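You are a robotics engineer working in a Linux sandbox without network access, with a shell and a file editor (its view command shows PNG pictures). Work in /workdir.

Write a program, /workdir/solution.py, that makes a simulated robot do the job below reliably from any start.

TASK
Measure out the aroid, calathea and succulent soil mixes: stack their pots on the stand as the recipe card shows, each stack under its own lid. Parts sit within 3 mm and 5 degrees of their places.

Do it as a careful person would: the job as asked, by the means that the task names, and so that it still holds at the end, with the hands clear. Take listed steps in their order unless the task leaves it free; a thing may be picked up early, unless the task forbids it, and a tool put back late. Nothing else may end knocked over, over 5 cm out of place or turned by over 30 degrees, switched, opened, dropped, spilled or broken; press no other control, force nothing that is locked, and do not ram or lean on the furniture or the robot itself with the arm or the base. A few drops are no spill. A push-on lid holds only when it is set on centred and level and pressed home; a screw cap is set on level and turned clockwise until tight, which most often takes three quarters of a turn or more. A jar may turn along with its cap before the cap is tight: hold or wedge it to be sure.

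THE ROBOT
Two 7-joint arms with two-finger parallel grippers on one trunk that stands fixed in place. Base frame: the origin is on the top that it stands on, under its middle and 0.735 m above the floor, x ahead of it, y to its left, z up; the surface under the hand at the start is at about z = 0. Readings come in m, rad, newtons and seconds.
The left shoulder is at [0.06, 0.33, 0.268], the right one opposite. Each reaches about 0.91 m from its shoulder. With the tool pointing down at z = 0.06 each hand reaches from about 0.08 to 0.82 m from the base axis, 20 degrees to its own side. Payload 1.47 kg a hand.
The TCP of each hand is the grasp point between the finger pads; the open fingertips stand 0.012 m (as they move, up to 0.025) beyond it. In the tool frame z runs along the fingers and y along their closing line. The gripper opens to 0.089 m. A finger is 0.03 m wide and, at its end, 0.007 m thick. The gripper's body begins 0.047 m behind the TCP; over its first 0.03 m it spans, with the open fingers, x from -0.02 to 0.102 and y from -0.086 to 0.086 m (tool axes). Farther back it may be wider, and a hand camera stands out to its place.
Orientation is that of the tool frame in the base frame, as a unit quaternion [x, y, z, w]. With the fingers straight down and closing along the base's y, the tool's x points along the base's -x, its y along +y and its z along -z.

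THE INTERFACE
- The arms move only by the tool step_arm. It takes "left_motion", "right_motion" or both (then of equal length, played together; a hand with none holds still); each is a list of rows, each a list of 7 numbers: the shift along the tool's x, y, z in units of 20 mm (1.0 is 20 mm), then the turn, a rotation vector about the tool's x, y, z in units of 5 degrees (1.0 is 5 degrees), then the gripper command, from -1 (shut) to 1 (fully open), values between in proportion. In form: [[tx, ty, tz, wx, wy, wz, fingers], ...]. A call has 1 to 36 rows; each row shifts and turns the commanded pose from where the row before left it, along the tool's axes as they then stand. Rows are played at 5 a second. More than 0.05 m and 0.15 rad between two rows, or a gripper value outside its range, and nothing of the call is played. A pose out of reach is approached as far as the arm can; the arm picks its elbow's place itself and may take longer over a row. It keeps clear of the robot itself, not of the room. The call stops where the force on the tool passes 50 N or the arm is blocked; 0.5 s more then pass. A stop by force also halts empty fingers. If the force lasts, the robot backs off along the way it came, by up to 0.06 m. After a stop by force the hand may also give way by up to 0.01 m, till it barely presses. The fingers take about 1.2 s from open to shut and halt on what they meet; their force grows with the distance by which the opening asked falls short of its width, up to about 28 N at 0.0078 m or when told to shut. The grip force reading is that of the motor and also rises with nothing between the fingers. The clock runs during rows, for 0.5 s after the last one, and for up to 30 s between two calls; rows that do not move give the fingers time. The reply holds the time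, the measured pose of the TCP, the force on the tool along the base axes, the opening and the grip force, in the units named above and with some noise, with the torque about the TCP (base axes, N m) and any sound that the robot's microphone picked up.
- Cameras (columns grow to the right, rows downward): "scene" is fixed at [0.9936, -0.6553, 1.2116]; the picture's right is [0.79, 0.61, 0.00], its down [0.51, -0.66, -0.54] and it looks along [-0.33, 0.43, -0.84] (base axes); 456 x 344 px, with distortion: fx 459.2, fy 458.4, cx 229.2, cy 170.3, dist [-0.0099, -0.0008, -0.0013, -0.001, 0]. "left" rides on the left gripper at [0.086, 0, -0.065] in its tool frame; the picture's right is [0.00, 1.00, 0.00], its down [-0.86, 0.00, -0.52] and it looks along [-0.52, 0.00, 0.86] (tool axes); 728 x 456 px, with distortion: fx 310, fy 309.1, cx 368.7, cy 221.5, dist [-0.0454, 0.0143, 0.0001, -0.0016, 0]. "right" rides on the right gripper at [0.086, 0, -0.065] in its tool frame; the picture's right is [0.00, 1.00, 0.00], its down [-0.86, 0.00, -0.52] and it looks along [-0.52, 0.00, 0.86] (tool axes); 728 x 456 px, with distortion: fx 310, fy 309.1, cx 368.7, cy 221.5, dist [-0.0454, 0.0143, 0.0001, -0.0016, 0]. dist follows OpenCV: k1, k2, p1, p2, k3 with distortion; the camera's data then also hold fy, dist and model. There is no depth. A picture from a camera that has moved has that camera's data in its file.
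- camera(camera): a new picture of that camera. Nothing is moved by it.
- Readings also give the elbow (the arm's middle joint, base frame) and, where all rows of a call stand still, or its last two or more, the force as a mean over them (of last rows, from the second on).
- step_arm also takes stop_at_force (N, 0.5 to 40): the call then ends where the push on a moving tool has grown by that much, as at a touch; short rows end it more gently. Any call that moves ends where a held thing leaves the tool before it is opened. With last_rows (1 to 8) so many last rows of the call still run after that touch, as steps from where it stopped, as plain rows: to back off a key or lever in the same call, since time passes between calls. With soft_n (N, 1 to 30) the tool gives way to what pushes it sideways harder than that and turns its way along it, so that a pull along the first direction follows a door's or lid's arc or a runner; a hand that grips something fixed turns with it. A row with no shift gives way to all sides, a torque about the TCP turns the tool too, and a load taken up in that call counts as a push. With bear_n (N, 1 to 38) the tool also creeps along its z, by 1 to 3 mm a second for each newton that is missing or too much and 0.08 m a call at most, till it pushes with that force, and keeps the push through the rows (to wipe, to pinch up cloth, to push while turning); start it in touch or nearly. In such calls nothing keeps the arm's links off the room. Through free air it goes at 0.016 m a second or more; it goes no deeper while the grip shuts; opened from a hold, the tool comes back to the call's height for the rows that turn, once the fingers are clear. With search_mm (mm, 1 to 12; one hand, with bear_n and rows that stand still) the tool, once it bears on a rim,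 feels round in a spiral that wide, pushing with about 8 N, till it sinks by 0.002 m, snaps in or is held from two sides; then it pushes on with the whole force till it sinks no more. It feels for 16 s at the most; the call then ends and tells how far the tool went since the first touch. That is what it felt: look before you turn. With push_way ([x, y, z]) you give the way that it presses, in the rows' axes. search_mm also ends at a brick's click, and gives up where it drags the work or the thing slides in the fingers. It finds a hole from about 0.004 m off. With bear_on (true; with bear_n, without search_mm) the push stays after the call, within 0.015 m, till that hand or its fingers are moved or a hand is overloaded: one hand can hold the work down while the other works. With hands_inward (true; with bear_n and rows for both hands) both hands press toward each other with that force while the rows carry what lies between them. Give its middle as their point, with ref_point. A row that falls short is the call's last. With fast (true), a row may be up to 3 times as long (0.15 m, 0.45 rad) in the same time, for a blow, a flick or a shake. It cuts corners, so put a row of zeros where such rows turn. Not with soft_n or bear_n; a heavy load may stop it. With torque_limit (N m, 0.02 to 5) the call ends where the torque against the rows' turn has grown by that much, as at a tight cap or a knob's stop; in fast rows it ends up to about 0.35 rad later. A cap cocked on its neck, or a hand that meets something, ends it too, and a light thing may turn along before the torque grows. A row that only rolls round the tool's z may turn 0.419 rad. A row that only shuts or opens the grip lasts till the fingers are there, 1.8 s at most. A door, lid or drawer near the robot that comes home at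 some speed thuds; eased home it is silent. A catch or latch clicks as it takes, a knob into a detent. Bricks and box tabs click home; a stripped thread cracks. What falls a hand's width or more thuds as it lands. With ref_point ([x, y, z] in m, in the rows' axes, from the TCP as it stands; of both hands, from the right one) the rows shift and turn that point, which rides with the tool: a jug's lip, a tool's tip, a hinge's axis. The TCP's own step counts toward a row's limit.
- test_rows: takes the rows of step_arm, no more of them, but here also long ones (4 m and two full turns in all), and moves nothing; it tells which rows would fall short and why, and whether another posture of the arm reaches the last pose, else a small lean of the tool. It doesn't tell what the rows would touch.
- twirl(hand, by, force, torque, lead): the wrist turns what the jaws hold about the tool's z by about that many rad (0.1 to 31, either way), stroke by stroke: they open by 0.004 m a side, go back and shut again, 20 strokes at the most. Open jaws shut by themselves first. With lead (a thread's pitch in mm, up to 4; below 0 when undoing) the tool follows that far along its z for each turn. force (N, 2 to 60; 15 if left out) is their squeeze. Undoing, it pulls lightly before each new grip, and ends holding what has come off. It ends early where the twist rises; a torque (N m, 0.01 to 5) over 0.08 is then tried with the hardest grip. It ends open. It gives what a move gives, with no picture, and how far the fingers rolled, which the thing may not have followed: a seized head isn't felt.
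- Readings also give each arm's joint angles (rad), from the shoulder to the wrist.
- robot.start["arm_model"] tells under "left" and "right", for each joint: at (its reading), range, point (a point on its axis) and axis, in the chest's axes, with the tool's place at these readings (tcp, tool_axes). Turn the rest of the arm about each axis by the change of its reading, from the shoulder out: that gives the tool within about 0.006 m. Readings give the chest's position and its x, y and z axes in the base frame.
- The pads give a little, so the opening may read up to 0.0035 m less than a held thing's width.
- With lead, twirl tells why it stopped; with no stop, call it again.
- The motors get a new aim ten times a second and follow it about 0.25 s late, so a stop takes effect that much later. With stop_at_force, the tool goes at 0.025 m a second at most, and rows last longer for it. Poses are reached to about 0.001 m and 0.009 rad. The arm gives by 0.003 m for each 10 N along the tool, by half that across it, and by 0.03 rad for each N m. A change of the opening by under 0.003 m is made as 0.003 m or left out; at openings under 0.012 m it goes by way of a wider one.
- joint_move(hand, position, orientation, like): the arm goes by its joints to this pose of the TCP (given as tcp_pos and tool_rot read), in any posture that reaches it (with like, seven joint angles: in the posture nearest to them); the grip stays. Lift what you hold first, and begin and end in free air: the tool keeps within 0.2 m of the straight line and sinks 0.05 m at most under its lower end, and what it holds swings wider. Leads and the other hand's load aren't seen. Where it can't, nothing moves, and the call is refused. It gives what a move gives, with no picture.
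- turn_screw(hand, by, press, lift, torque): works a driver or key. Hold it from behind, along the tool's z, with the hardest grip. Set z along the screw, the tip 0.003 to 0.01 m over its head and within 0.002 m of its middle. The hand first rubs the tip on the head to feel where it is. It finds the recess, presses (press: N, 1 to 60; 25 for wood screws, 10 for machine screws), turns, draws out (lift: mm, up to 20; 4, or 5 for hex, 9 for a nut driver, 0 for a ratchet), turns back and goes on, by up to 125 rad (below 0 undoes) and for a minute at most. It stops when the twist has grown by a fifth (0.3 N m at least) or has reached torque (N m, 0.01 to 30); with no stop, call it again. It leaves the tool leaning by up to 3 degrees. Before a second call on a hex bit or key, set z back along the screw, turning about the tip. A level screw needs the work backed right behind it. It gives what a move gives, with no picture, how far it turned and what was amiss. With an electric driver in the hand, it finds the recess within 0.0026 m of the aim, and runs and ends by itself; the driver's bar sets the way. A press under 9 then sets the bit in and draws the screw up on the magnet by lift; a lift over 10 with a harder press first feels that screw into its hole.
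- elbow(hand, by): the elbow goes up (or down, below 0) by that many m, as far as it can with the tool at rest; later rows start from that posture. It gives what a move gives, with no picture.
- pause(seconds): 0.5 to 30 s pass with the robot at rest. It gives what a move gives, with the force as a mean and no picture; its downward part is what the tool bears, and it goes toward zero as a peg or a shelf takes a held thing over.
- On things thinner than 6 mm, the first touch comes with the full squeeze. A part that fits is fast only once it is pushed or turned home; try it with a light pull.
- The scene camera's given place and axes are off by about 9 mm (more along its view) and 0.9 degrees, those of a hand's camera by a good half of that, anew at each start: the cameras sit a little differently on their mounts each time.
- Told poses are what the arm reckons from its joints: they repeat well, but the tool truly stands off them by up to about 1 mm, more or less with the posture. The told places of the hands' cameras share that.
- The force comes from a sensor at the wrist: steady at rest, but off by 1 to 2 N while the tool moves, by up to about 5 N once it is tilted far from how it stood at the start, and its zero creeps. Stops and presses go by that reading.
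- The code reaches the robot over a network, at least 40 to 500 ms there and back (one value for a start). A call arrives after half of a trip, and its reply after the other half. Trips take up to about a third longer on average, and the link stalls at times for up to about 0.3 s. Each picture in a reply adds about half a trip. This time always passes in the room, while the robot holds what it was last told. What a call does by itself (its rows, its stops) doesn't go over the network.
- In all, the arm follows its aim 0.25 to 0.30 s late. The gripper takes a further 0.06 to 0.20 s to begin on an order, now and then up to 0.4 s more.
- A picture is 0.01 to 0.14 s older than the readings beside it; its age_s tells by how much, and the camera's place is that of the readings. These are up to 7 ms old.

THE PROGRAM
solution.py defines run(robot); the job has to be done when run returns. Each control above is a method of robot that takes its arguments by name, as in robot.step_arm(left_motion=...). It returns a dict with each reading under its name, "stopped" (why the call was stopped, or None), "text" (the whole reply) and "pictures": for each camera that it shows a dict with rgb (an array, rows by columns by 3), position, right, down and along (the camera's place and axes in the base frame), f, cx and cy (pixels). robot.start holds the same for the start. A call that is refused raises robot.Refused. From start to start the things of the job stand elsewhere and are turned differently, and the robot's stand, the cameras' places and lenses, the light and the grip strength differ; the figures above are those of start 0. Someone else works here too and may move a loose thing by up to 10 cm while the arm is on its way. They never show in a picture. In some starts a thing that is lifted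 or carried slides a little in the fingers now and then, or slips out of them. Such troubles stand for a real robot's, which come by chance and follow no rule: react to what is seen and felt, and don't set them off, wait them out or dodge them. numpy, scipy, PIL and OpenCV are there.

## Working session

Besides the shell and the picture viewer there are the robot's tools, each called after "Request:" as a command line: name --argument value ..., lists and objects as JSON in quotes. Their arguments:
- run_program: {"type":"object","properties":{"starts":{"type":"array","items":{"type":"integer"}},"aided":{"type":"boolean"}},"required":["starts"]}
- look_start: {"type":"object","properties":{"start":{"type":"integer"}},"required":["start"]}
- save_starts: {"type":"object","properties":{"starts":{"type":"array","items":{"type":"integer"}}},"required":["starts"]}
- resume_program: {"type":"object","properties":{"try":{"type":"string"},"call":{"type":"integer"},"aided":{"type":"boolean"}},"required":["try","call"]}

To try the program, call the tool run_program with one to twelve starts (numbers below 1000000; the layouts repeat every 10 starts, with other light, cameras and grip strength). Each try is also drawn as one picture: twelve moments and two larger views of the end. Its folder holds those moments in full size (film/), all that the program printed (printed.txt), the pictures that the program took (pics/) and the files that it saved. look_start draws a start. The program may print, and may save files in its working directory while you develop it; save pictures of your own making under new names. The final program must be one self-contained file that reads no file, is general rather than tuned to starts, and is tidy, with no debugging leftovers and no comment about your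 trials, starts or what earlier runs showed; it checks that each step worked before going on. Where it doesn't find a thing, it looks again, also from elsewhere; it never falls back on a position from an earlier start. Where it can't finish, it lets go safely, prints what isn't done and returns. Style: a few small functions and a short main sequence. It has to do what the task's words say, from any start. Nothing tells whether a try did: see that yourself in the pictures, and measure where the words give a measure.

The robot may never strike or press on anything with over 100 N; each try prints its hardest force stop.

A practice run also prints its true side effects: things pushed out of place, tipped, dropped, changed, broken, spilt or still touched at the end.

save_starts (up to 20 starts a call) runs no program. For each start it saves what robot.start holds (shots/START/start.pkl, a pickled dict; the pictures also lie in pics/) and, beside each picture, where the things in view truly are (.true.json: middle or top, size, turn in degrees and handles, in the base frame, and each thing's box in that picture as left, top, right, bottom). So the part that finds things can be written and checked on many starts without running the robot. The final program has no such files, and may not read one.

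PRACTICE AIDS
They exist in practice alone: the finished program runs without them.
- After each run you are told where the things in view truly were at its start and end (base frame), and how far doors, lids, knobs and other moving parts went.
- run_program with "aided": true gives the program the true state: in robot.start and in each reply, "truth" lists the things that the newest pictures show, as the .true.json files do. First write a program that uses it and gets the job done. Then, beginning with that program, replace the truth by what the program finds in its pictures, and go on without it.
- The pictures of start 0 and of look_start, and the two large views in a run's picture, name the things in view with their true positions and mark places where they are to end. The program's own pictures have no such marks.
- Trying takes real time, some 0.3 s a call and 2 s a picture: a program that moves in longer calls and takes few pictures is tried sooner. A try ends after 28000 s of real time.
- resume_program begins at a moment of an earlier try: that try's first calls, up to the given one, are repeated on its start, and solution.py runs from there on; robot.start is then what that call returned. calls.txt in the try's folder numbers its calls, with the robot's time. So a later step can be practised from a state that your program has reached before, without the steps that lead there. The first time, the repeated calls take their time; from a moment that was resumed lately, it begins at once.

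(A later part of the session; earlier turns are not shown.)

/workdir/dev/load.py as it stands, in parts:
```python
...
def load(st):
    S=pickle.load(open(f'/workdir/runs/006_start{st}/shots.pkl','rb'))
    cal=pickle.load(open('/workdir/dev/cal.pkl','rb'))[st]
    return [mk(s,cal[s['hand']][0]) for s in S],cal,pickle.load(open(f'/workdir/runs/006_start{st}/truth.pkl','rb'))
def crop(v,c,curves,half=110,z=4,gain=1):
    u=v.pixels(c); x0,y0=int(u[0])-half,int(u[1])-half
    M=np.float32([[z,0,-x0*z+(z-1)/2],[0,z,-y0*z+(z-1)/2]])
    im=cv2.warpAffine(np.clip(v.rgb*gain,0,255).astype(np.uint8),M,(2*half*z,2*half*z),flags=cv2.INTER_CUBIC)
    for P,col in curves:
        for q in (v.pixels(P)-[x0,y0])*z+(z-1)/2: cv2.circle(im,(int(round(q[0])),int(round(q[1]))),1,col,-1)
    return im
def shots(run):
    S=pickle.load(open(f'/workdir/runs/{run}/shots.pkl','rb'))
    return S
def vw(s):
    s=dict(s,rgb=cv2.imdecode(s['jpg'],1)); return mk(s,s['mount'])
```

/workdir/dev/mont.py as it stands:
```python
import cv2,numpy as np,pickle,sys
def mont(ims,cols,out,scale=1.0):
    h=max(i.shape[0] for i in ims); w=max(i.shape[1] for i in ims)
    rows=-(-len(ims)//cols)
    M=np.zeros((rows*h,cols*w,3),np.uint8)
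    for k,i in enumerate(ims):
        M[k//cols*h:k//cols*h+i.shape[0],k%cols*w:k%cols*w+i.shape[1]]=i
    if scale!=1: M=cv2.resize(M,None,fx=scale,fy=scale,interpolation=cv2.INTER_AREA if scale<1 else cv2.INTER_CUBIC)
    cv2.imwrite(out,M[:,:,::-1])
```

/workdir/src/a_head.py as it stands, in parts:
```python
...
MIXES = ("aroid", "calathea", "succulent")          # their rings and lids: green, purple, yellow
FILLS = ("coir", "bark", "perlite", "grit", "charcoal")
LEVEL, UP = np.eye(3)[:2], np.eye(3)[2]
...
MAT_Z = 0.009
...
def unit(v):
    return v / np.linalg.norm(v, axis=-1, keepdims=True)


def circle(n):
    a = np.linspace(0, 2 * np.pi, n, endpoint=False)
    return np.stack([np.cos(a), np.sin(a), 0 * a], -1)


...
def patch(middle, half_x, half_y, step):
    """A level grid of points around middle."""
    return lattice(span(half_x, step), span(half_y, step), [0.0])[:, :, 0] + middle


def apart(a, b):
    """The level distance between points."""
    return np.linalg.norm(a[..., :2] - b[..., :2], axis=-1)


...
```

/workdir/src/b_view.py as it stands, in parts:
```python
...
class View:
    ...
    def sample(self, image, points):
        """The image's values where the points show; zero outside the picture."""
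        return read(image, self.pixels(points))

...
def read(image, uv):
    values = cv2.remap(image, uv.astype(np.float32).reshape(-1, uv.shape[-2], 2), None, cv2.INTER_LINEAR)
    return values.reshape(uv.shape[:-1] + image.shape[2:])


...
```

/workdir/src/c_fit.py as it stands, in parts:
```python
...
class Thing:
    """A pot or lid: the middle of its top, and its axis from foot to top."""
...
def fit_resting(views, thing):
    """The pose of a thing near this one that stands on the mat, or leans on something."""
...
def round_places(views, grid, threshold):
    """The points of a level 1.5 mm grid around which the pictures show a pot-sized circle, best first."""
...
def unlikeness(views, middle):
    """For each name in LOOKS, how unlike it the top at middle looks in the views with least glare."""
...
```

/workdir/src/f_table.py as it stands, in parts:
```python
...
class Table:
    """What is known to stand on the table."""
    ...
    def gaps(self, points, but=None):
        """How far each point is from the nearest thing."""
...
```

Request:
run_program --starts '[40,41,42,43,44,45]' --aided true

```text
start 40: the program ran to its end; ended at 1498 s after 813 calls; force stops 0; side effects: none; picture: runs/010_start40/film.png
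truly, at the start (base frame, m): coco coir pot middle [0.566, -0.177, 0.027], turned -103.0 degrees; orchid bark pot middle [0.529, 0.101, 0.027], turned -161.0 degrees; perlite pot middle [0.556, 0.446, 0.027], turned -2.0 degrees; orchid bark pot middle [0.561, -0.421, 0.027], turned 147.0 degrees; charcoal pot middle [0.624, 0.124, 0.027], turned -23.0 degrees; aroid lid middle [0.438, 0.31, 0.019], turned -87.0 degrees; coco coir pot middle [0.474, -0.215, 0.027], turned -104.0 degrees; coco coir pot middle [0.392, 0.424, 0.027], turned -96.0 degrees; orchid bark pot middle [0.343, -0.315, 0.027], turned -92.0 degrees; coco coir pot middle [0.474, 0.196, 0.027], turned 177.0 degrees; perlite pot middle [0.636, 0.042, 0.027], turned -20.0 degrees; calathea lid middle [0.566, 0.201, 0.019], turned 178.0 degrees; grit pot middle [0.358, 0.212, 0.027], turned -92.0 degrees; coco coir pot middle [0.32, 0.289, 0.025], turned 104.0 degrees; grit pot middle [0.538, -0.039, 0.027], turned 153.0 degrees; perlite pot middle [0.388, -0.19, 0.027], turned -59.0 degrees
truly, at the end (base frame, m): coco coir pot middle [0.402, 0.015, 0.081], turned -103.0 degrees; orchid bark pot middle [0.401, -0.077, 0.081], turned -163.0 degrees; perlite pot middle [0.402, 0.108, 0.141], turned -2.0 degrees; orchid bark pot middle [0.401, -0.076, 0.141], turned 147.0 degrees; charcoal pot middle [0.401, -0.077, 0.171], turned -23.0 degrees; aroid lid middle [0.401, -0.076, 0.193], turned -86.0 degrees; coco coir pot middle [0.402, 0.015, 0.051], turned -149.0 degrees; coco coir pot middle [0.402, 0.015, 0.141], turned -157.0 degrees; orchid bark pot middle [0.401, 0.016, 0.111], turned -92.0 degrees; coco coir pot middle [0.401, -0.077, 0.051], turned 131.0 degrees; perlite pot middle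 [0.401, -0.076, 0.111], turned 28.0 degrees; calathea lid middle [0.566, 0.201, 0.019], turned 178.0 degrees; grit pot middle [0.403, 0.108, 0.111], turned 178.0 degrees; coco coir pot middle [0.402, 0.108, 0.081], turned 107.0 degrees; grit pot middle [0.402, 0.107, 0.051], turned 153.0 degrees; perlite pot middle [0.388, -0.19, 0.027], turned -59.0 degrees
Setback: the perlite did not go into its seat.
Setback: the coir was no longer in its place.
Setback: no perlite was found.
Setback: no perlite was found.
Setback: no perlite was found.
Setback: no perlite was found.
Setback: no perlite was found.
Setback: no perlite was found.
Setback: no perlite was found.
Setback: no perlite was found.
Not done: perlite for calathea, calathea for calathea.

start 41: the program ran to its end; ended at 1365 s after 784 calls; force stops 0; side effects: none; picture: runs/010_start41/film.png
truly, at the start (base frame, m): coco coir pot middle [0.527, -0.18, 0.027], turned -11.0 degrees; orchid bark pot middle [0.377, 0.321, 0.027], turned 36.0 degrees; perlite pot middle [0.508, 0.438, 0.027], turned -36.0 degrees; orchid bark pot middle [0.623, -0.275, 0.027], turned 24.0 degrees; charcoal pot middle [0.527, 0.086, 0.027], turned -12.0 degrees; aroid lid middle [0.36, 0.414, 0.019], turned -129.0 degrees; coco coir pot middle [0.537, -0.282, 0.027], turned 9.0 degrees; coco coir pot middle [0.62, 0.213, 0.027], turned 168.0 degrees; orchid bark pot middle [0.596, -0.384, 0.027], turned 91.0 degrees; coco coir pot middle [0.495, 0.319, 0.027], turned 90.0 degrees; perlite pot middle [0.56, -0.107, 0.027], turned 89.0 degrees; calathea lid middle [0.634, -0.052, 0.019], turned -18.0 degrees; grit pot middle [0.633, 0.395, 0.027], turned 35.0 degrees; coco coir pot middle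 [0.633, 0.086, 0.027], turned -2.0 degrees; grit pot middle [0.382, -0.238, 0.027], turned -14.0 degrees; perlite pot middle [0.384, -0.381, 0.027], turned -139.0 degrees
truly, at the end (base frame, m): coco coir pot middle [0.401, -0.078, 0.051], turned -41.0 degrees; orchid bark pot middle [0.401, -0.077, 0.081], turned 36.0 degrees; perlite pot middle [0.402, 0.106, 0.141], turned -36.0 degrees; orchid bark pot middle [0.401, 0.015, 0.111], turned 24.0 degrees; charcoal pot middle [0.402, -0.078, 0.171], turned -12.0 degrees; aroid lid middle [0.402, -0.078, 0.193], turned -134.0 degrees; coco coir pot middle [0.401, 0.015, 0.141], turned 9.0 degrees; coco coir pot middle [0.401, 0.015, 0.081], turned 168.0 degrees; orchid bark pot middle [0.402, -0.078, 0.141], turned 91.0 degrees; coco coir pot middle [0.402, 0.107, 0.081], turned 91.0 degrees; perlite pot middle [0.401, -0.078, 0.111], turned 90.0 degrees; calathea lid middle [0.634, -0.052, 0.019], turned -18.0 degrees; grit pot middle [0.402, 0.106, 0.111], turned 35.0 degrees; coco coir pot middle [0.401, 0.015, 0.051], turned -2.0 degrees; grit pot middle [0.402, 0.107, 0.051], turned -15.0 degrees; perlite pot middle [0.384, -0.381, 0.027], turned -139.0 degrees
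Setback: stopped in row 19 (left hand): the held thing left the tool; the commanded pose is now the measured one.
Setback: no perlite was found.
Setback: no perlite was found.
Setback: no perlite was found.
Setback: no perlite was found.
Setback: no perlite was found.
Setback: no perlite was found.
Setback: no perlite was found.
Setback: no perlite was found.
Setback: no perlite was found.
Not done: perlite for calathea, calathea for calathea.

start 42: the program ran to its end; ended at 1066 s after 576 calls; force stops 0; side effects: none; picture: runs/010_start42/film.png
truly, at the start (base frame, m): coco coir pot middle [0.527, -0.181, 0.027], turned 136.0 degrees; orchid bark pot middle [0.466, 0.247, 0.027], turned -91.0 degrees; perlite pot middle [0.437, 0.356, 0.027], turned -129.0 degrees; orchid bark pot middle [0.482, -0.264, 0.027], turned -64.0 degrees; charcoal pot middle [0.635, 0.023, 0.027], turned 142.0 degrees; aroid lid middle [0.594, 0.409, 0.019], turned -2.0 degrees; coco coir pot middle [0.352, -0.367, 0.027], turned -20.0 degrees; coco coir pot middle [0.335, 0.354, 0.027], turned -79.0 degrees; orchid bark pot middle [0.388, -0.28, 0.027], turned -146.0 degrees; coco coir pot middle [0.482, 0.464, 0.025], turned 37.0 degrees; perlite pot middle [0.478, -0.361, 0.027], turned -9.0 degrees; calathea lid middle [0.534, 0.039, 0.019], turned 104.0 degrees; grit pot middle [0.542, 0.328, 0.027], turned 123.0 degrees; coco coir pot middle [0.539, 0.128, 0.027], turned 76.0 degrees; grit pot middle [0.514, -0.077, 0.027], turned -55.0 degrees; perlite pot middle [0.388, -0.19, 0.027], turned -59.0 degrees
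truly, at the end (base frame, m): coco coir pot middle [0.401, 0.015, 0.051], turned 121.0 degrees; orchid bark pot middle [0.402, -0.077, 0.081], turned -91.0 degrees; perlite pot middle [0.402, 0.107, 0.141], turned -129.0 degrees; orchid bark pot middle [0.402, 0.014, 0.111], turned -109.0 degrees; charcoal pot middle [0.402, -0.078, 0.171], turned 142.0 degrees; aroid lid middle [0.402, -0.078, 0.193], turned -9.0 degrees; coco coir pot middle [0.402, 0.107, 0.081], turned -35.0 degrees; coco coir pot middle [0.402, 0.015, 0.081], turned -80.0 degrees; orchid bark pot middle [0.403, -0.078, 0.141], turned 155.0 degrees; coco coir pot middle [0.402, 0.014, 0.141], turned -48.0 degrees; perlite pot middle [0.402, 0.014, 0.171], turned -9.0 degrees; calathea lid middle [0.402, 0.013, 0.193], turned 103.0 degrees; grit pot middle [0.402, 0.107, 0.111], turned 122.0 degrees; coco coir pot middle [0.402, -0.077, 0.051], turned 79.0 degrees; grit pot middle [0.402, 0.107, 0.051], turned -55.0 degrees; perlite pot middle [0.403, -0.077, 0.111], turned 16.0 degrees
Setback: stopped in row 5 (left hand): the held thing left the tool; the commanded pose is now the measured one.
Setback: the bark was no longer in its place.
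Setback: stopped in row 10 (left hand): the held thing left the tool; the commanded pose is now the measured one.
The three stacks stand under their lids.

start 43: the program ran to its end; ended at 998 s after 463 calls; force stops 0; side effects: none; picture: runs/010_start43/film.png
truly, at the start (base frame, m): coco coir pot middle [0.635, -0.254, 0.027], turned 180.0 degrees; orchid bark pot middle [0.49, 0.261, 0.027], turned -30.0 degrees; perlite pot middle [0.633, 0.311, 0.027], turned 13.0 degrees; orchid bark pot middle [0.539, -0.274, 0.027], turned -95.0 degrees; charcoal pot middle [0.629, 0.08, 0.027], turned 104.0 degrees; aroid lid middle [0.503, 0.42, 0.019], turned 17.0 degrees; coco coir pot middle [0.342, -0.368, 0.027], turned 7.0 degrees; coco coir pot middle [0.357, 0.322, 0.027], turned 90.0 degrees; orchid bark pot middle [0.374, -0.203, 0.027], turned -12.0 degrees; coco coir pot middle [0.389, 0.22, 0.027], turned -109.0 degrees; perlite pot middle [0.477, -0.174, 0.027], turned -128.0 degrees; calathea lid middle [0.527, 0.115, 0.019], turned 65.0 degrees; grit pot middle [0.616, 0.401, 0.027], turned 22.0 degrees; coco coir pot middle [0.59, 0.229, 0.027], turned -170.0 degrees; grit pot middle [0.598, -0.386, 0.027], turned -163.0 degrees; perlite pot middle [0.57, -0.109, 0.027], turned 87.0 degrees
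truly, at the end (base frame, m): coco coir pot middle [0.402, 0.107, 0.081], turned 176.0 degrees; orchid bark pot middle [0.4, 0.014, 0.111], turned -30.0 degrees; perlite pot middle [0.401, 0.014, 0.171], turned 13.0 degrees; orchid bark pot middle [0.402, -0.077, 0.141], turned -95.0 degrees; charcoal pot middle [0.402, -0.078, 0.171], turned 103.0 degrees; aroid lid middle [0.402, -0.078, 0.193], turned 17.0 degrees; coco coir pot middle [0.4, 0.014, 0.141], turned 7.0 degrees; coco coir pot middle [0.401, 0.014, 0.081], turned 90.0 degrees; orchid bark pot middle [0.401, -0.077, 0.081], turned 48.0 degrees; coco coir pot middle [0.401, -0.077, 0.051], turned -19.0 degrees; perlite pot middle [0.402, -0.077, 0.111], turned -83.0 degrees; calathea lid middle [0.401, 0.014, 0.193], turned 65.0 degrees; grit pot middle [0.401, 0.106, 0.051], turned 51.0 degrees; coco coir pot middle [0.401, 0.014, 0.051], turned 175.0 degrees; grit pot middle [0.402, 0.107, 0.111], turned -162.0 degrees; perlite pot middle [0.402, 0.107, 0.141], turned 88.0 degrees
The three stacks stand under their lids.

start 44: the program ran to its end; ended at 1103 s after 624 calls; force stops 0; side effects: none; picture: runs/010_start44/film.png
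truly, at the start (base frame, m): coco coir pot middle [0.625, 0.037, 0.027], turned 111.0 degrees; orchid bark pot middle [0.484, 0.27, 0.027], turned 127.0 degrees; perlite pot middle [0.493, 0.395, 0.027], turned -56.0 degrees; orchid bark pot middle [0.616, -0.216, 0.027], turned 16.0 degrees; charcoal pot middle [0.627, 0.259, 0.027], turned -122.0 degrees; aroid lid middle [0.618, 0.354, 0.019], turned 150.0 degrees; coco coir pot middle [0.55, -0.361, 0.027], turned -10.0 degrees; coco coir pot middle [0.313, 0.341, 0.023], turned 31.0 degrees; orchid bark pot middle [0.315, -0.235, 0.024], turned 139.0 degrees; coco coir pot middle [0.369, 0.468, 0.027], turned 25.0 degrees; perlite pot middle [0.476, -0.18, 0.027], turned 156.0 degrees; calathea lid middle [0.505, 0.03, 0.019], turned -95.0 degrees; grit pot middle [0.585, 0.435, 0.027], turned 11.0 degrees; coco coir pot middle [0.388, 0.256, 0.027], turned -52.0 degrees; grit pot middle [0.636, -0.051, 0.027], turned 33.0 degrees; perlite pot middle [0.5, -0.268, 0.027], turned 159.0 degrees
truly, at the end (base frame, m): coco coir pot middle [0.401, 0.065, 0.051], turned 97.0 degrees; orchid bark pot middle [0.401, -0.027, 0.081], turned 99.0 degrees; perlite pot middle [0.402, 0.157, 0.141], turned -56.0 degrees; orchid bark pot middle [0.402, -0.027, 0.141], turned 11.0 degrees; charcoal pot middle [0.403, -0.027, 0.171], turned -122.0 degrees; aroid lid middle [0.403, -0.027, 0.193], turned 151.0 degrees; coco coir pot middle [0.402, 0.066, 0.141], turned -10.0 degrees; coco coir pot middle [0.402, 0.066, 0.081], turned 28.0 degrees; orchid bark pot middle [0.402, 0.066, 0.111], turned 155.0 degrees; coco coir pot middle [0.402, 0.157, 0.081], turned 25.0 degrees; perlite pot middle [0.402, -0.027,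 0.111], turned -175.0 degrees; calathea lid middle [0.402, 0.065, 0.193], turned -99.0 degrees; grit pot middle [0.402, 0.156, 0.111], turned 27.0 degrees; coco coir pot middle [0.401, -0.027, 0.051], turned 38.0 degrees; grit pot middle [0.402, 0.157, 0.051], turned 33.0 degrees; perlite pot middle [0.402, 0.065, 0.171], turned 159.0 degrees
Setback: the coir was no longer in its place.
Setback: stopped in row 9 (left hand): the held thing left the tool; the commanded pose is now the measured one.
Setback: stopped in row 5 (right hand): the held thing left the tool; the commanded pose is now the measured one.
The three stacks stand under their lids.

start 45: the program ran to its end; ended at 936 s after 462 calls; force stops 0; side effects: none; picture: runs/010_start45/film.png
truly, at the start (base frame, m): coco coir pot middle [0.435, -0.291, 0.027], turned -151.0 degrees; orchid bark pot middle [0.611, 0.083, 0.027], turned -167.0 degrees; perlite pot middle [0.555, 0.305, 0.027], turned 80.0 degrees; orchid bark pot middle [0.617, -0.248, 0.027], turned -12.0 degrees; charcoal pot middle [0.513, 0.092, 0.027], turned -141.0 degrees; aroid lid middle [0.45, 0.442, 0.019], turned -137.0 degrees; coco coir pot middle [0.339, -0.368, 0.027], turned 88.0 degrees; coco coir pot middle [0.338, 0.307, 0.027], turned 140.0 degrees; orchid bark pot middle [0.569, -0.368, 0.027], turned -129.0 degrees; coco coir pot middle [0.389, 0.22, 0.027], turned -109.0 degrees; perlite pot middle [0.483, -0.19, 0.027], turned -72.0 degrees; calathea lid middle [0.555, -0.004, 0.019], turned -168.0 degrees; grit pot middle [0.593, 0.392, 0.027], turned -78.0 degrees; coco coir pot middle [0.449, 0.341, 0.027], turned -50.0 degrees; grit pot middle [0.576, -0.129, 0.027],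 turned -64.0 degrees; perlite pot middle [0.318, -0.281, 0.024], turned -30.0 degrees
truly, at the end (base frame, m): coco coir pot middle [0.402, 0.015, 0.081], turned -152.0 degrees; orchid bark pot middle [0.402, -0.077, 0.081], turned -167.0 degrees; perlite pot middle [0.402, 0.015, 0.171], turned 81.0 degrees; orchid bark pot middle [0.402, 0.016, 0.111], turned -12.0 degrees; charcoal pot middle [0.402, -0.077, 0.171], turned -141.0 degrees; aroid lid middle [0.402, -0.077, 0.193], turned -137.0 degrees; coco coir pot middle [0.402, 0.015, 0.141], turned 134.0 degrees; coco coir pot middle [0.402, 0.015, 0.051], turned 140.0 degrees; orchid bark pot middle [0.402, -0.076, 0.141], turned -129.0 degrees; coco coir pot middle [0.401, -0.077, 0.051], turned -19.0 degrees; perlite pot middle [0.402, -0.076, 0.111], turned -42.0 degrees; calathea lid middle [0.403, 0.015, 0.193], turned -168.0 degrees; grit pot middle [0.402, 0.108, 0.111], turned -93.0 degrees; coco coir pot middle [0.402, 0.107, 0.081], turned -49.0 degrees; grit pot middle [0.402, 0.107, 0.051], turned -63.0 degrees; perlite pot middle [0.402, 0.108, 0.141], turned -28.0 degrees
The three stacks stand under their lids.
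```

```bash
cd /workdir; for s in 40 41 42 43 44 45; do echo == $s; grep -h "END\|SETBACK\|STOP\|SOUND\|set_down\|find_stand\|Trace" runs/010_start$s/log.txt | cut -c1-230; done; grep -A19 "find_things" runs/010_start40/log.txt | head -20;  grep -A19 "find_things" runs/010_start41/log.txt | head -20
```

```text
== 40
  31    65    find_stand -> ('left', array([  9.1,  -1. ,   7.8, -12.6,   2. ,   1.3]), array([400.9, -75.6,  36. , 400.8,  16.4,  36. , 401. , 108.1,  37.5]))
  65   131    find_stand -> ('right', array([-0.5, -0.9, -8.4, -3.9, -4.3, -5.1]), array([402.1, -77.2,  36. , 402.1,  14.9,  36. , 402.1, 107. ,  37.1]))
 181   354 set_down left
 310   531 SETBACK in place the perlite did not go into its seat pic 90
 311   533 set_down left
 444   782 SETBACK in pick the coir was no longer in its place pic 130
 813  1498 END j1min,-j1max,elbow x,-y,z {'left': array([ -17., -175.,   -5.,  -50.,   41.]), 'right': array([ -16., -177.,   -5.,  -52.,   46.])} cpu 100
== 41
  32    64    find_stand -> ('left', array([ 0.3, -2.9, -6.3, -9.7,  7.4,  4.4]), array([402.1, -77.4,  36. , 402.1,  14.6,  36. , 402.1, 106.7,  37.1]))
  66   127    find_stand -> ('right', array([-0.8, -0. , -3.6,  1.4, -0.6, -4. ]), array([401.9, -77.3,  36. , 401.9,  14.8,  36. , 402. , 106.8,  37. ]))
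 445   728 SOUND ['heard: thud']
 446   728 STOP left stopped in row 19 (left hand): the held thing left the tool; the commanded pose is now the measured one [513.4 238.7 128.9] 0.0224
 446   728 SETBACK in place stopped in row 19 (left hand): the held thing left the tool; the commanded pose is now the measured one pic 126
 784  1365 END j1min,-j1max,elbow x,-y,z {'left': array([ -17., -170.,   -8.,  -50.,   44.]), 'right': array([ -13., -144.,   -5.,  -46.,   46.])} cpu 85
== 42
  31    64    find_stand -> ('left', array([ 1. , -3. ,  7.8,  6.6,  1.2, -2.1]), array([402.5, -77.8,  36. , 402.5,  14.2,  36. , 402.6, 106.2,  37. ]))
  65   128    find_stand -> ('right', array([-4.6, -2.9,  0.6, -8.8,  2.5, -2.1]), array([402.1, -76.6,  36. , 402. ,  15.5,  36. , 402. , 107.6,  37.3]))
  76   171 STOP left stopped in row 5 (left hand): the held thing left the tool; the commanded pose is now the measured one [513.5  87.3  90.2] 0.0065
  76   171 SETBACK in place stopped in row 5 (left hand): the held thing left the tool; the commanded pose is now the measured one pic 33
 309   588 SETBACK in pick the bark was no longer in its place pic 103
 375   711 set_down left
 473   883 SOUND ['heard: thud']
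 474   883 STOP left stopped in row 10 (left hand): the held thing left the tool; the commanded pose is now the measured one [562.8 243.8 129.9] 0.0092
 474   883 SETBACK in place stopped in row 10 (left hand): the held thing left the tool; the commanded pose is now the measured one pic 153
 576  1066 END j1min,-j1max,elbow x,-y,z {'left': array([ -16., -146.,   -6.,  -49.,   42.]), 'right': array([ -16., -170.,   -7.,  -51.,   45.])} cpu 85
== 43
  31    76    find_stand -> ('left', array([-3.4,  0.7, -0.3, -6.8,  7.5, -3.6]), array([401.6, -77.8,  36. , 401.5,  14.2,  36. , 401.7, 106.1,  37.4]))
  65   156    find_stand -> ('right', array([ 2.6, -1.3,  3.9,  3.4,  2.4,  0.3]), array([400.4, -77.6,  36. , 400.5,  14.2,  36. , 400.8, 106.2,  36.8]))
 463   998 END j1min,-j1max,elbow x,-y,z {'left': array([ -17., -191.,   -5.,  -51.,   44.]), 'right': array([ -16., -184.,   -7.,  -52.,   45.])} cpu 48
== 44
  30    61    find_stand -> ('left', array([-3.5,  3.1,  0.2, -1.4, -0.9, -9.5]), array([402.3, -26.8,  36. , 402. ,  65.2,  36. , 402.1, 157.2,  37. ]))
  64   122    find_stand -> ('right', array([ 4.7, -4.1,  1.3, -2.1, -2.1,  3.5]), array([401.9, -27.5,  36. , 402. ,  64.5,  36. , 402.2, 156.6,  36.6]))
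  90   192 SETBACK in pick the coir was no longer in its place pic 38
 235   427 set_down left
 249   453 STOP left stopped in row 9 (left hand): the held thing left the tool; the commanded pose is now the measured one [501.5 163.3  90.3] 0.0328
 249   453 SETBACK in place stopped in row 9 (left hand): the held thing left the tool; the commanded pose is now the measured one pic 83
 361   652 set_down right
 504   888 STOP right stopped in row 5 (right hand): the held thing left the tool; the commanded pose is now the measured one [ 519.  -268.1  100.1] 0.018
 504   888 SETBACK in place stopped in row 5 (right hand): the held thing left the tool; the commanded pose is now the measured one pic 157
 624  1103 END j1min,-j1max,elbow x,-y,z {'left': array([ -14., -161.,   -8.,  -48.,   45.]), 'right': array([ -17., -180.,   -5.,  -47.,   42.])} cpu 92
== 45
  32    73    find_stand -> ('left', array([-1.4, -4.3,  1.4,  0.9, -4.2, -1.1]), array([401.9, -77.3,  36. , 402. ,  14.7,  36. , 402.1, 106.7,  36.8]))
  66   146    find_stand -> ('right', array([ 0.4,  5.1,  1.4, -5.6, -3.8,  2.9]), array([401.5, -76.9,  36. , 401.4,  15.1,  36. , 401.7, 107.1,  36.8]))
 322   657 set_down right
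 462   936 END j1min,-j1max,elbow x,-y,z {'left': array([ -19., -165.,   -5.,  -48.,   45.]), 'right': array([ -14., -153.,   -6.,  -49.,   46.])} cpu 48
  67   138    find_things -> pic 30
        charcoal top[622.9 125.1  45. ] tilt0 s0.51
        coir top[391.3 424.7  45. ] tilt0 s0.46
        coir top[ 566.8 -177.4   45. ] tilt0 s0.49
        succulent top[ 449.8 -291.4   29. ] tilt0 s0.67
        bark top[528.  102.2  45. ] tilt0 s0.50
        perlite top[555.1 445.7  45. ] tilt0 s0.36
        perlite top[634.9  43.2  45. ] tilt0 s0.31
        bark top[ 343.7 -315.8   45. ] tilt0 s0.47
        grit top[538.7 -39.4  45. ] tilt0 s0.40
        coir top[473.4 197.1  45. ] tilt0 s0.45
        coir top[ 474.6 -215.2   45. ] tilt0 s0.41
        coir top[311.5 290.4  41. ] tilt22 s0.50
        aroid top[437.4 310.5  29. ] tilt0 s0.58
        bark top[ 561.8 -421.7   45. ] tilt0 s0.40
        grit top[357.6 213.2  45. ] tilt0 s0.41
        calathea top[565.9 201.6  29. ] tilt0 s0.51
         top[395.7   6.6  29.4] tilt10 s0.29
  67   138 pick left coir top[473.4 197.1  45. ] tilt0 s0.45 pic 30
  69   163    refit -> coir top[473.  197.6  45. ] tilt0 s0.47
  68   134    find_things -> pic 30
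        coir top[620.1 212.6  45. ] tilt0 s0.51
        coir top[495.2 319.1  45. ] tilt0 s0.54
        succulent top[ 483.9 -365.4   29. ] tilt0 s0.70
        coir top[ 527.2 -180.4   45. ] tilt0 s0.54
        bark top[377.6 320.8  45. ] tilt0 s0.47
        charcoal top[527.4  85.5  45. ] tilt0 s0.55
        coir top[ 537.2 -282.4   45. ] tilt0 s0.51
        bark top[ 596.4 -384.2   45. ] tilt0 s0.52
        perlite top[ 560.4 -107.4   45. ] tilt0 s0.40
        coir top[633.2  85.5  45. ] tilt0 s0.52
        bark top[ 622.9 -275.4   45. ] tilt0 s0.51
        calathea top[634.1 -52.3  29. ] tilt0 s0.56
        grit top[633.  394.7  45. ] tilt0 s0.45
        aroid top[360.7 413.3  29. ] tilt0 s0.60
        perlite top[509.2 436.7  45. ] tilt0 s0.31
        grit top[ 382.3 -238.3   45. ] tilt0 s0.37
  68   134 pick right coir top[ 527.2 -180.4   45. ] tilt0 s0.54 pic 30
  70   158    refit -> coir top[ 527.4 -180.4   45. ] tilt0 s0.58
  72   160    refit -> coir top[ 527.4 -180.4   45. ] tilt0 s0.53
```

```bash
cd /workdir; cat >> dev/load.py <<'E'
def surveys(S):
    """groups of overview views, with final mounts"""
    mounts={s['hand']:s['mount'] for s in S}
    idx=[i for i,s in enumerate(S) if 'overview' in s['tag']]
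    return [[vw(dict(S[i],mount=mounts[S[i]['hand']],i=i)) for i in idx[k:k+14]] for k in range(0,len(idx)-13,14)]
def truth_of(views):
    T={}
    for v in views:
        for t in v.s['truth'] or []: T[tuple(t['centre'])]=t
    return list(T.values())
E
cat > /tmp/a.py <<'E'
exec(open('/workdir/dev/load.py').read())
ims=[]
for run,c in (('010_start40',[.388,-.19,.045]),('010_start41',[.384,-.381,.045])):
    V=surveys(shots(run))[0]; c=np.array(c)
    P=round_places(V,patch(np.array([0.45,0,0.036]),.21,.6,.0015),0.05); d=apart(P,c); print(len(P),d.argmin(),P[d.argmin()],len(round_places(V,patch(np.array([0.45,0,0.036]),.21,.6,.0015),0.11)))
    print({k:round(float(x),2) for k,x in unlikeness(V,P[d.argmin()]).items()})
    t=fit_resting(V,Thing(False,P[d.argmin()],UP)); print(t)
    for v in V[7:]: ims.append(crop(v,c,[],half=45,z=3))
mont(ims,7,'/workdir/v/a.png',1)
E
python3 /tmp/a.py
```

```text
41 17 [ 0.39 -0.19  0.04] 23
{'coir': 2.65, 'bark': 3.26, 'perlite': 0.65, 'grit': 2.35, 'charcoal': 1.78, 'aroid': 2.01, 'calathea': 1.77, 'succulent': 2.46}
Thing(lid=False, top=array([ 0.39, -0.19,  0.04]), axis=array([0., 0., 1.]), score=np.float64(0.27436149374950114), name='')
41 19 [ 0.39 -0.38  0.04] 22
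{'coir': 2.49, 'bark': 3.13, 'perlite': 0.61, 'grit': 2.01, 'charcoal': 1.78, 'aroid': 2.0, 'calathea': 1.73, 'succulent': 2.4}
Thing(lid=False, top=array([ 0.38, -0.38,  0.04]), axis=array([0., 0., 1.]), score=np.float64(0.2638939641906214), name='')
```

View /workdir/v/a.png

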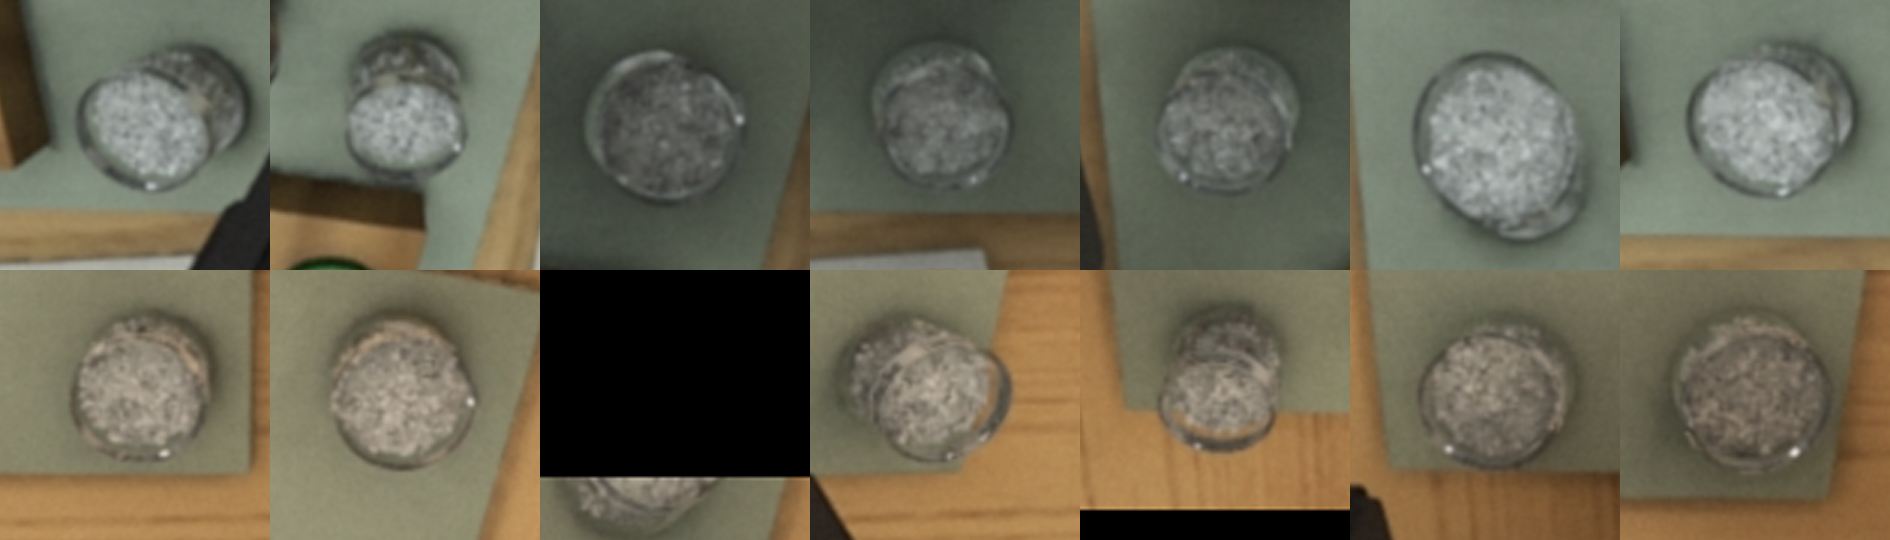

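```bash
cd /workdir; cat > dev/cands.py <<'E'
exec(open('/workdir/dev/load.py').read())
def cls(n): return [k for k in FILLS+MIXES if k in n][0]
def looks_of(views, middle):
    disc = (middle + circle(24)[:, None] * np.linspace(0.003, 0.014, 12)[:, None]).reshape(-1, 3)
    mat = patch(np.array([0.5, 0.03, MAT_Z]), 0.13, 0.36, 0.005)
    looks = []
    for view in views:
        if view.sample(view.clear, disc).min() > 0.99 and unit(view.place - middle)[2] > 0.6:
            light = np.log(view.sample(view.rgb, disc) + 5)
            ground = np.median(view.sample(view.rgb, mat)[view.sample(view.clear, mat) > 0.99], 0)
            r, g, b = np.median(light, 0) - np.log(ground + 5)
            looks.append([(r + g + b) / 3, r - g, g - b, np.ptp(np.percentile(light.mean(1), [15, 85]))])
    return np.array(looks)
for run in sys.argv[1:]:
    S=shots(run); out=[]
    log=open(f'/workdir/runs/{run}/log.txt').read()
    import re
    rings=np.array([float(x) for x in re.search(r"find_stand -> \('right', array\(.*?\), array\(\[(.*?)\]",log).group(1).split(',')]).reshape(3,3)/1000
    card=np.array([float(x) for x in re.search(r"find_recipe -> .*array\(\[(.*?)\]",log).group(1).split(',')])/1000
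    for k,V in enumerate(surveys(S)[:3]):
        T=truth_of(V); tb=Table(); tb.rings=rings; tb.card=card
        for p in round_places(V,patch(np.array([0.45,0,0.036]),.21,.6,.0015),0.08):
            u=unlikeness(V,p)
            if not(tb.gaps(p)>-0.02 and apart(rings,p).min()>0.04): continue
            t=fit_resting(V,Thing(min(u,key=u.get) in MIXES,p,UP)); m=t.top-(not t.lid)*0.009*t.axis
            tr=min(T,key=lambda q:apart(np.array(q['centre']),t.middle)); d=apart(np.array(tr['centre']),t.middle)
            name=cls(tr['name']) if d<0.008 else ('succulent' if min(u,key=u.get)=='succulent' and t.score>0.5 else ('near' if d<0.045 else 'false'))
            out.append(dict(run=run,k=k,p=p,u0=u,u=unlikeness(V,m),looks=looks_of(V,m),score=t.score,tilt=t.tilt,name=name,d=d,ttilt=tr['tilt'],top=t.top,ring=apart(rings,t.top).min()))
    pickle.dump(out,open(f'/workdir/dev/c_{run}.pkl','wb'))
E
(python3 dev/cands.py 010_start40 010_start41 010_start42 & python3 dev/cands.py 010_start43 010_start44 010_start45; wait)
cat > dev/cstat.py <<'E'
import pickle,glob,numpy as np
np.set_printoptions(precision=2,suppress=True,linewidth=170)
C=sum((pickle.load(open(f,'rb')) for f in sorted(glob.glob('/workdir/dev/c_*.pkl'))),[])
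for n in sorted({c['name'] for c in C}-{'false','near'}):
    L=[c for c in C if c['name']==n]
    own=np.array([c['u'][n] for c in L]); oth=np.array([min(v for k,v in c['u'].items() if k!=n) for c in L]); sc=[c['score'] for c in L]
    D=np.concatenate([np.array(sorted(c['looks'].tolist()))[:(len(c['looks'])+1)//2] for c in L])
    print("%-10s n%3d score %.2f..%.2f own med %.2f max %.2f margin min %.2f"%(n,len(L),min(sc),max(sc),np.median(own),own.max(),(oth-own).min()),D.mean(0),D.std(0),'views',min(len(c['looks']) for c in L),'tilt err',max(abs(c['tilt']-c['ttilt']) for c in L).round())
for c in C:
    if c['name'] in('false','near') and c['score']>0.15 and min(c['u'].values())<1.7: print(c['run'],c['k'],c['name'],c['top'],"s%.2f"%c['score'],min(c['u'],key=c['u'].get),"%.2f"%min(c['u'].values()),"ring %.3f"%c['ring'])
E
python3 dev/cstat.py
```

```text
aroid      n 13 score 0.55..0.63 own med 0.92 max 1.11 margin min 1.41 [-0.21 -0.3   0.16  0.76] [0.14 0.1  0.07 0.11] views 4 tilt err 0.0
bark       n 29 score 0.40..0.57 own med 0.61 max 1.45 margin min -0.00 [-0.61  0.33  0.12  0.33] [0.13 0.05 0.06 0.06] views 3 tilt err 1.0
calathea   n 14 score 0.49..0.58 own med 0.23 max 0.46 margin min 2.64 [-0.09  0.4  -0.67  0.42] [0.07 0.05 0.06 0.04] views 4 tilt err 0.0
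charcoal   n 12 score 0.51..0.59 own med 0.32 max 0.65 margin min 1.41 [-0.9   0.02 -0.13  0.18] [0.05 0.02 0.02 0.03] views 4 tilt err 0.0
coir       n 45 score 0.41..0.63 own med 0.40 max 0.95 margin min 1.31 [-0.8   0.25 -0.04  0.12] [0.14 0.04 0.02 0.04] views 4 tilt err 1.0
grit       n 18 score 0.37..0.59 own med 0.33 max 0.96 margin min 0.90 [-0.07  0.06 -0.    0.36] [0.14 0.02 0.02 0.07] views 4 tilt err 0.0
perlite    n 36 score 0.23..0.46 own med 0.37 max 1.64 margin min 0.28 [ 0.06  0.01 -0.11  0.18] [0.17 0.03 0.02 0.09] views 3 tilt err 0.0
succulent  n 13 score 0.64..0.71 own med 0.19 max 0.39 margin min 2.00 [-0.14  0.2   1.02  0.15] [0.11 0.03 0.14 0.02] views 4 tilt err 0.0
010_start40 0 false [ 0.26 -0.11  0.04] s0.19 bark 1.19 ring 0.142
010_start40 0 false [0.4  0.01 0.03] s0.29 succulent 1.63 ring 0.010
010_start40 0 false [0.4  0.1  0.03] s0.33 bark 1.56 ring 0.009
010_start40 1 false [ 0.27 -0.17  0.04] s0.20 bark 1.25 ring 0.165
010_start40 1 false [ 0.26 -0.11  0.04] s0.15 bark 0.81 ring 0.142
010_start40 2 false [ 0.26 -0.11  0.04] s0.19 bark 1.40 ring 0.142
010_start40 2 false [ 0.27 -0.17  0.04] s0.21 bark 1.04 ring 0.166
010_start40 2 false [ 0.44 -0.1   0.03] s0.17 bark 1.51 ring 0.047
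010_start41 0 false [ 0.24 -0.07  0.04] s0.22 bark 1.11 ring 0.164
010_start41 0 false [ 0.35 -0.01  0.02] s0.16 perlite 1.69 ring 0.062
010_start41 0 false [ 0.24 -0.01  0.04] s0.19 bark 1.02 ring 0.160
010_start41 0 false [0.26 0.19 0.04] s0.19 perlite 0.84 ring 0.166
010_start41 0 false [0.25 0.06 0.04] s0.22 bark 1.23 ring 0.161
010_start41 1 false [0.26 0.19 0.04] s0.17 perlite 0.94 ring 0.166
010_start41 1 false [ 0.24 -0.08  0.04] s0.17 bark 1.54 ring 0.164
010_start41 2 false [0.25 0.19 0.04] s0.21 perlite 1.47 ring 0.174
010_start41 2 false [0.26 0.19 0.04] s0.21 perlite 1.06 ring 0.167
010_start41 2 false [0.29 0.26 0.03] s0.15 succulent 1.67 ring 0.188
010_start42 0 false [ 0.24 -0.03  0.04] s0.22 bark 1.53 ring 0.168
010_start42 0 false [ 0.25 -0.1   0.04] s0.21 bark 1.27 ring 0.158
010_start42 0 false [ 0.25 -0.17  0.04] s0.20 bark 1.09 ring 0.178
010_start42 1 false [ 0.25 -0.1   0.04] s0.18 bark 1.25 ring 0.158
010_start42 1 false [ 0.25 -0.17  0.04] s0.18 bark 1.30 ring 0.179
010_start42 2 false [ 0.25 -0.11  0.04] s0.21 bark 1.45 ring 0.156
010_start42 2 false [ 0.25 -0.17  0.04] s0.23 bark 0.79 ring 0.177
010_start42 2 false [ 0.25 -0.04  0.05] s0.28 bark 0.73 ring 0.160
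010_start42 2 false [ 0.24 -0.18  0.03] s0.16 bark 1.41 ring 0.192
010_start42 2 false [ 0.44 -0.1   0.03] s0.17 bark 1.56 ring 0.048
010_start43 0 false [ 0.27 -0.03  0.04] s0.22 bark 1.22 ring 0.141
010_start43 0 false [0.27 0.24 0.04] s0.25 perlite 0.86 ring 0.188
010_start43 0 false [0.4  0.1  0.03] s0.36 bark 1.63 ring 0.009
010_start43 0 false [ 0.26 -0.09  0.04] s0.20 bark 1.59 ring 0.137
010_start43 0 false [ 0.44 -0.1   0.03] s0.18 bark 1.68 ring 0.045
010_start44 0 false [ 0.26 -0.03  0.04] s0.20 bark 0.90 ring 0.139
010_start44 0 false [0.27 0.17 0.04] s0.19 grit 1.36 ring 0.133
010_start44 0 false [0.4  0.06 0.03] s0.31 bark 1.60 ring 0.010
010_start44 0 false [0.27 0.23 0.04] s0.22 perlite 0.76 ring 0.149
010_start44 0 false [ 0.44 -0.05  0.02] s0.16 succulent 1.61 ring 0.044
010_start44 0 false [0.27 0.1  0.04] s0.24 bark 1.14 ring 0.139
010_start44 1 false [0.27 0.23 0.04] s0.19 perlite 0.76 ring 0.149
010_start44 1 false [0.27 0.17 0.04] s0.17 grit 1.40 ring 0.133
010_start44 1 false [ 0.44 -0.05  0.02] s0.17 succulent 1.64 ring 0.044
010_start44 2 false [ 0.27 -0.04  0.04] s0.22 bark 1.13 ring 0.137
010_start44 2 false [0.27 0.23 0.04] s0.22 perlite 0.75 ring 0.149
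010_start44 2 false [0.27 0.03 0.04] s0.21 bark 0.94 ring 0.141
010_start44 2 false [0.27 0.18 0.04] s0.20 grit 1.10 ring 0.134
010_start44 2 false [0.28 0.25 0.02] s0.19 grit 1.35 ring 0.150
010_start44 2 false [0.27 0.23 0.04] s0.22 perlite 0.75 ring 0.149
010_start44 2 false [0.27 0.1  0.04] s0.22 bark 1.10 ring 0.139
010_start45 0 false [ 0.35 -0.02  0.02] s0.16 grit 1.67 ring 0.065
010_start45 0 false [0.4  0.1  0.03] s0.36 bark 1.59 ring 0.010
010_start45 0 false [ 0.25 -0.11  0.04] s0.20 bark 0.88 ring 0.155
```

```bash
cd /workdir; cat > /tmp/a.py <<'E'
exec(open('/workdir/dev/cstat.py').read().split("for n in")[0])
L=[c for c in C if c['name'] not in('false','near')]
def mg(c): return min(v for k,v in c['u'].items() if k!=c['name'])-c['u'][c['name']]
for c in sorted(L,key=mg)[:6]:
    print(c['run'],c['k'],c['name'],c['top'],c['tilt'].round(),{k:round(float(v),1) for k,v in c['u'].items() if v<2.2}); print(np.array(sorted(c['looks'].tolist())).T)
E
python3 /tmp/a.py; awk '$1>=205 && $1<=312' runs/010_start40/log.txt | grep -v STOP| cut -c1-150 | head -40
```

```text
010_start44 1 bark [ 0.31 -0.23  0.04] 17.0 {'coir': 1.5, 'bark': 1.5, 'aroid': 2.2}
[[-0.84 -0.82 -0.75 -0.68 -0.59 -0.57]
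 [ 0.24  0.27  0.22  0.38  0.34  0.38]
 [ 0.03  0.08  0.07  0.15  0.13  0.15]
 [ 0.23  0.26  0.21  0.27  0.29  0.3 ]]
010_start40 2 perlite [ 0.39 -0.19  0.04] 0.0 {'perlite': 1.6, 'grit': 2.0, 'charcoal': 2.0, 'aroid': 2.0, 'calathea': 1.9}
[[-0.62 -0.22 -0.21 -0.17  0.14  0.16  0.19  0.23]
 [ 0.18  0.02  0.03  0.04  0.03  0.04  0.04 -0.01]
 [-0.02 -0.11 -0.07 -0.07 -0.1  -0.1  -0.1  -0.11]
 [ 1.06  0.15  0.2   0.17  0.15  0.14  0.14  0.15]]
010_start40 0 bark [ 0.34 -0.32  0.04] 0.0 {'coir': 1.7, 'bark': 1.1, 'aroid': 2.2, 'calathea': 2.2}
[[-0.69 -0.69 -0.67 -0.66 -0.64 -0.6 ]
 [ 0.31  0.3   0.29  0.38  0.37  0.41]
 [ 0.07  0.04  0.07  0.17  0.19  0.18]
 [ 0.3   0.29  0.29  0.35  0.32  0.32]]
010_start43 0 bark [ 0.37 -0.2   0.04] 0.0 {'coir': 1.8, 'bark': 1.2}
[[-0.94 -0.86 -0.85 -0.68 -0.58 -0.55 -0.53]
 [ 0.24  0.28  0.24  0.39  0.34  0.38  0.41]
 [ 0.04  0.03  0.07  0.17  0.14  0.19  0.17]
 [ 0.23  0.25  0.29  0.38  0.38  0.4   0.36]]
010_start42 1 perlite [ 0.39 -0.19  0.04] 0.0 {'perlite': 1.2, 'charcoal': 1.8, 'aroid': 2.0, 'calathea': 1.8}
[[-0.3  -0.29 -0.23  0.23  0.26  0.27  0.3   0.33]
 [-0.01 -0.04 -0.07  0.04  0.01  0.    0.01 -0.01]
 [-0.12 -0.18 -0.16 -0.08 -0.11 -0.14 -0.12 -0.15]
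 [ 0.19  0.2   0.21  0.17  0.2   0.17  0.21  0.18]]
010_start42 0 perlite [ 0.39 -0.19  0.04] 0.0 {'perlite': 1.0, 'charcoal': 1.8, 'aroid': 2.0, 'calathea': 1.8}
[[-0.3  -0.23 -0.21  0.23  0.24  0.27  0.29  0.34]
 [-0.04  0.   -0.06  0.04  0.01  0.01  0.01 -0.01]
 [-0.18 -0.12 -0.15 -0.09 -0.1  -0.11 -0.12 -0.16]
 [ 0.22  0.21  0.19  0.16  0.18  0.16  0.2   0.18]]
 205   397    check_stack -> n=2 coir top[402.3 107.3  98.6] tilt0 s0.55 off [0.2 0.3]
 206   401 pick left perlite top[634.9  43.2  45. ] tilt0 s0.31 pic 69
 208   405    refit -> perlite top[635.3  43.2  45. ] tilt0 s0.42
 210   407    refit -> perlite top[635.5  43.2  45. ] tilt0 s0.42
 214   413       truth-held [ 1.3 -0.2  0. ] tilt 0
 214   413    see_held -> foot[ 0.8 -0.4 30.8] pitch0.1 s0.41
 214   413    pick -> yaw 135 op 51.6 j1 0.91 held foot[ 0.3  0.  30.8] pitch0.1 s0.42
 214   413 place mix 0 seat [400.8 -75.4  93. ]
 217   419       truth-held [ 1.1  1.1 -6.5] tilt 0
 217   419    see_held -> foot[ 1.6 -0.8 24.4] pitch-0.4 s0.51
 221   425    feel True tcp-goal [ 0.1 -0.2  7.5] F [ 0.  -0.1  0.7] foot z 96.5
 223   426       truth-held [-0.   1.2 -0.5] tilt 0
 223   426    see_held -> foot[ 1.6 -0.8 24.4] pitch-0.4 s0.51
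 228   434    feel True tcp-goal [-0.4  0.1  7.8] F [-0.1 -0.1  0.7] foot z 96.8
 230   435       truth-held [0.1 0.4 0. ] tilt 0
 230   435    see_held -> foot[ 1.7 -1.2 24.5] pitch-0.4 s0.53
 232   439    feel True tcp-goal [0.4 0.2 8.2] F [-0.2 -0.3  0.6] foot z 97.2
 234   440       truth-held [ 0.5  1.  -0.7] tilt 0
 234   440    see_held -> foot[ 1.6 -1.1 24.4] pitch-0.4 s0.50
 236   444    feel True tcp-goal [ 0.1 -0.2  7.6] F [ 0.4 -0.4  0.5] foot z 96.6
 238   445       truth-held [-0.   0.4 -0.3] tilt 0
 238   445    see_held -> foot[ 2.4 -0.8 23.3] pitch-0.4 s0.50
 241   450    feel True tcp-goal [0.4 0.1 7.6] F [ 0.1 -0.2  0.8] foot z 96.6
 243   451       truth-held [-0.   0.6 -0.3] tilt 0
 243   451    see_held -> foot[ 1.6 -0.6 24.4] pitch-0.4 s0.51
 246   456    feel True tcp-goal [ 0.7 -0.3  7.9] F [0.  0.  0.3] foot z 96.9
 248   458       truth-held [-0.   0.5 -0.2] tilt 0
 248   458    see_held -> foot[ 1.5 -0.9 24.1] pitch-0.4 s0.51
 253   465    feel True tcp-goal [ 0.3 -0.6  7.9] F [-0.1  0.1  0.6] foot z 96.9
 255   466       truth-held [0.5 1.  0. ] tilt 0
 255   466    see_held -> foot[ 1.6 -0.9 24.4] pitch-0.4 s0.52
 257   469    feel True tcp-goal [ 1.   0.5 10. ] F [-0.1  0.1  1. ] foot z 99.0
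 259   470       truth-held [0.  0.9 0.2] tilt 0
 259   470    see_held -> foot[ 1.9 -0.8 24.3] pitch-0.4 s0.51
 264   477    feel True tcp-goal [-0.1  0.1 10.1] F [-0.2  0.1  0.8] foot z 99.1
 266   478       truth-held [0.3 1.4 0. ] tilt 0
 266   478    see_held -> foot[ 1.7 -0.4 24. ] pitch-0.4 s0.51
 268   482    feel True tcp-goal [ 0.3 -0.4 10. ] F [-0.2  0.2  0.7] foot z 99.0
 270   483       truth-held [ 0.3  1.  -0.3] tilt 0
 270   483    see_held -> foot[ 1.7 -0.8 24. ] pitch-0.4 s0.51
```

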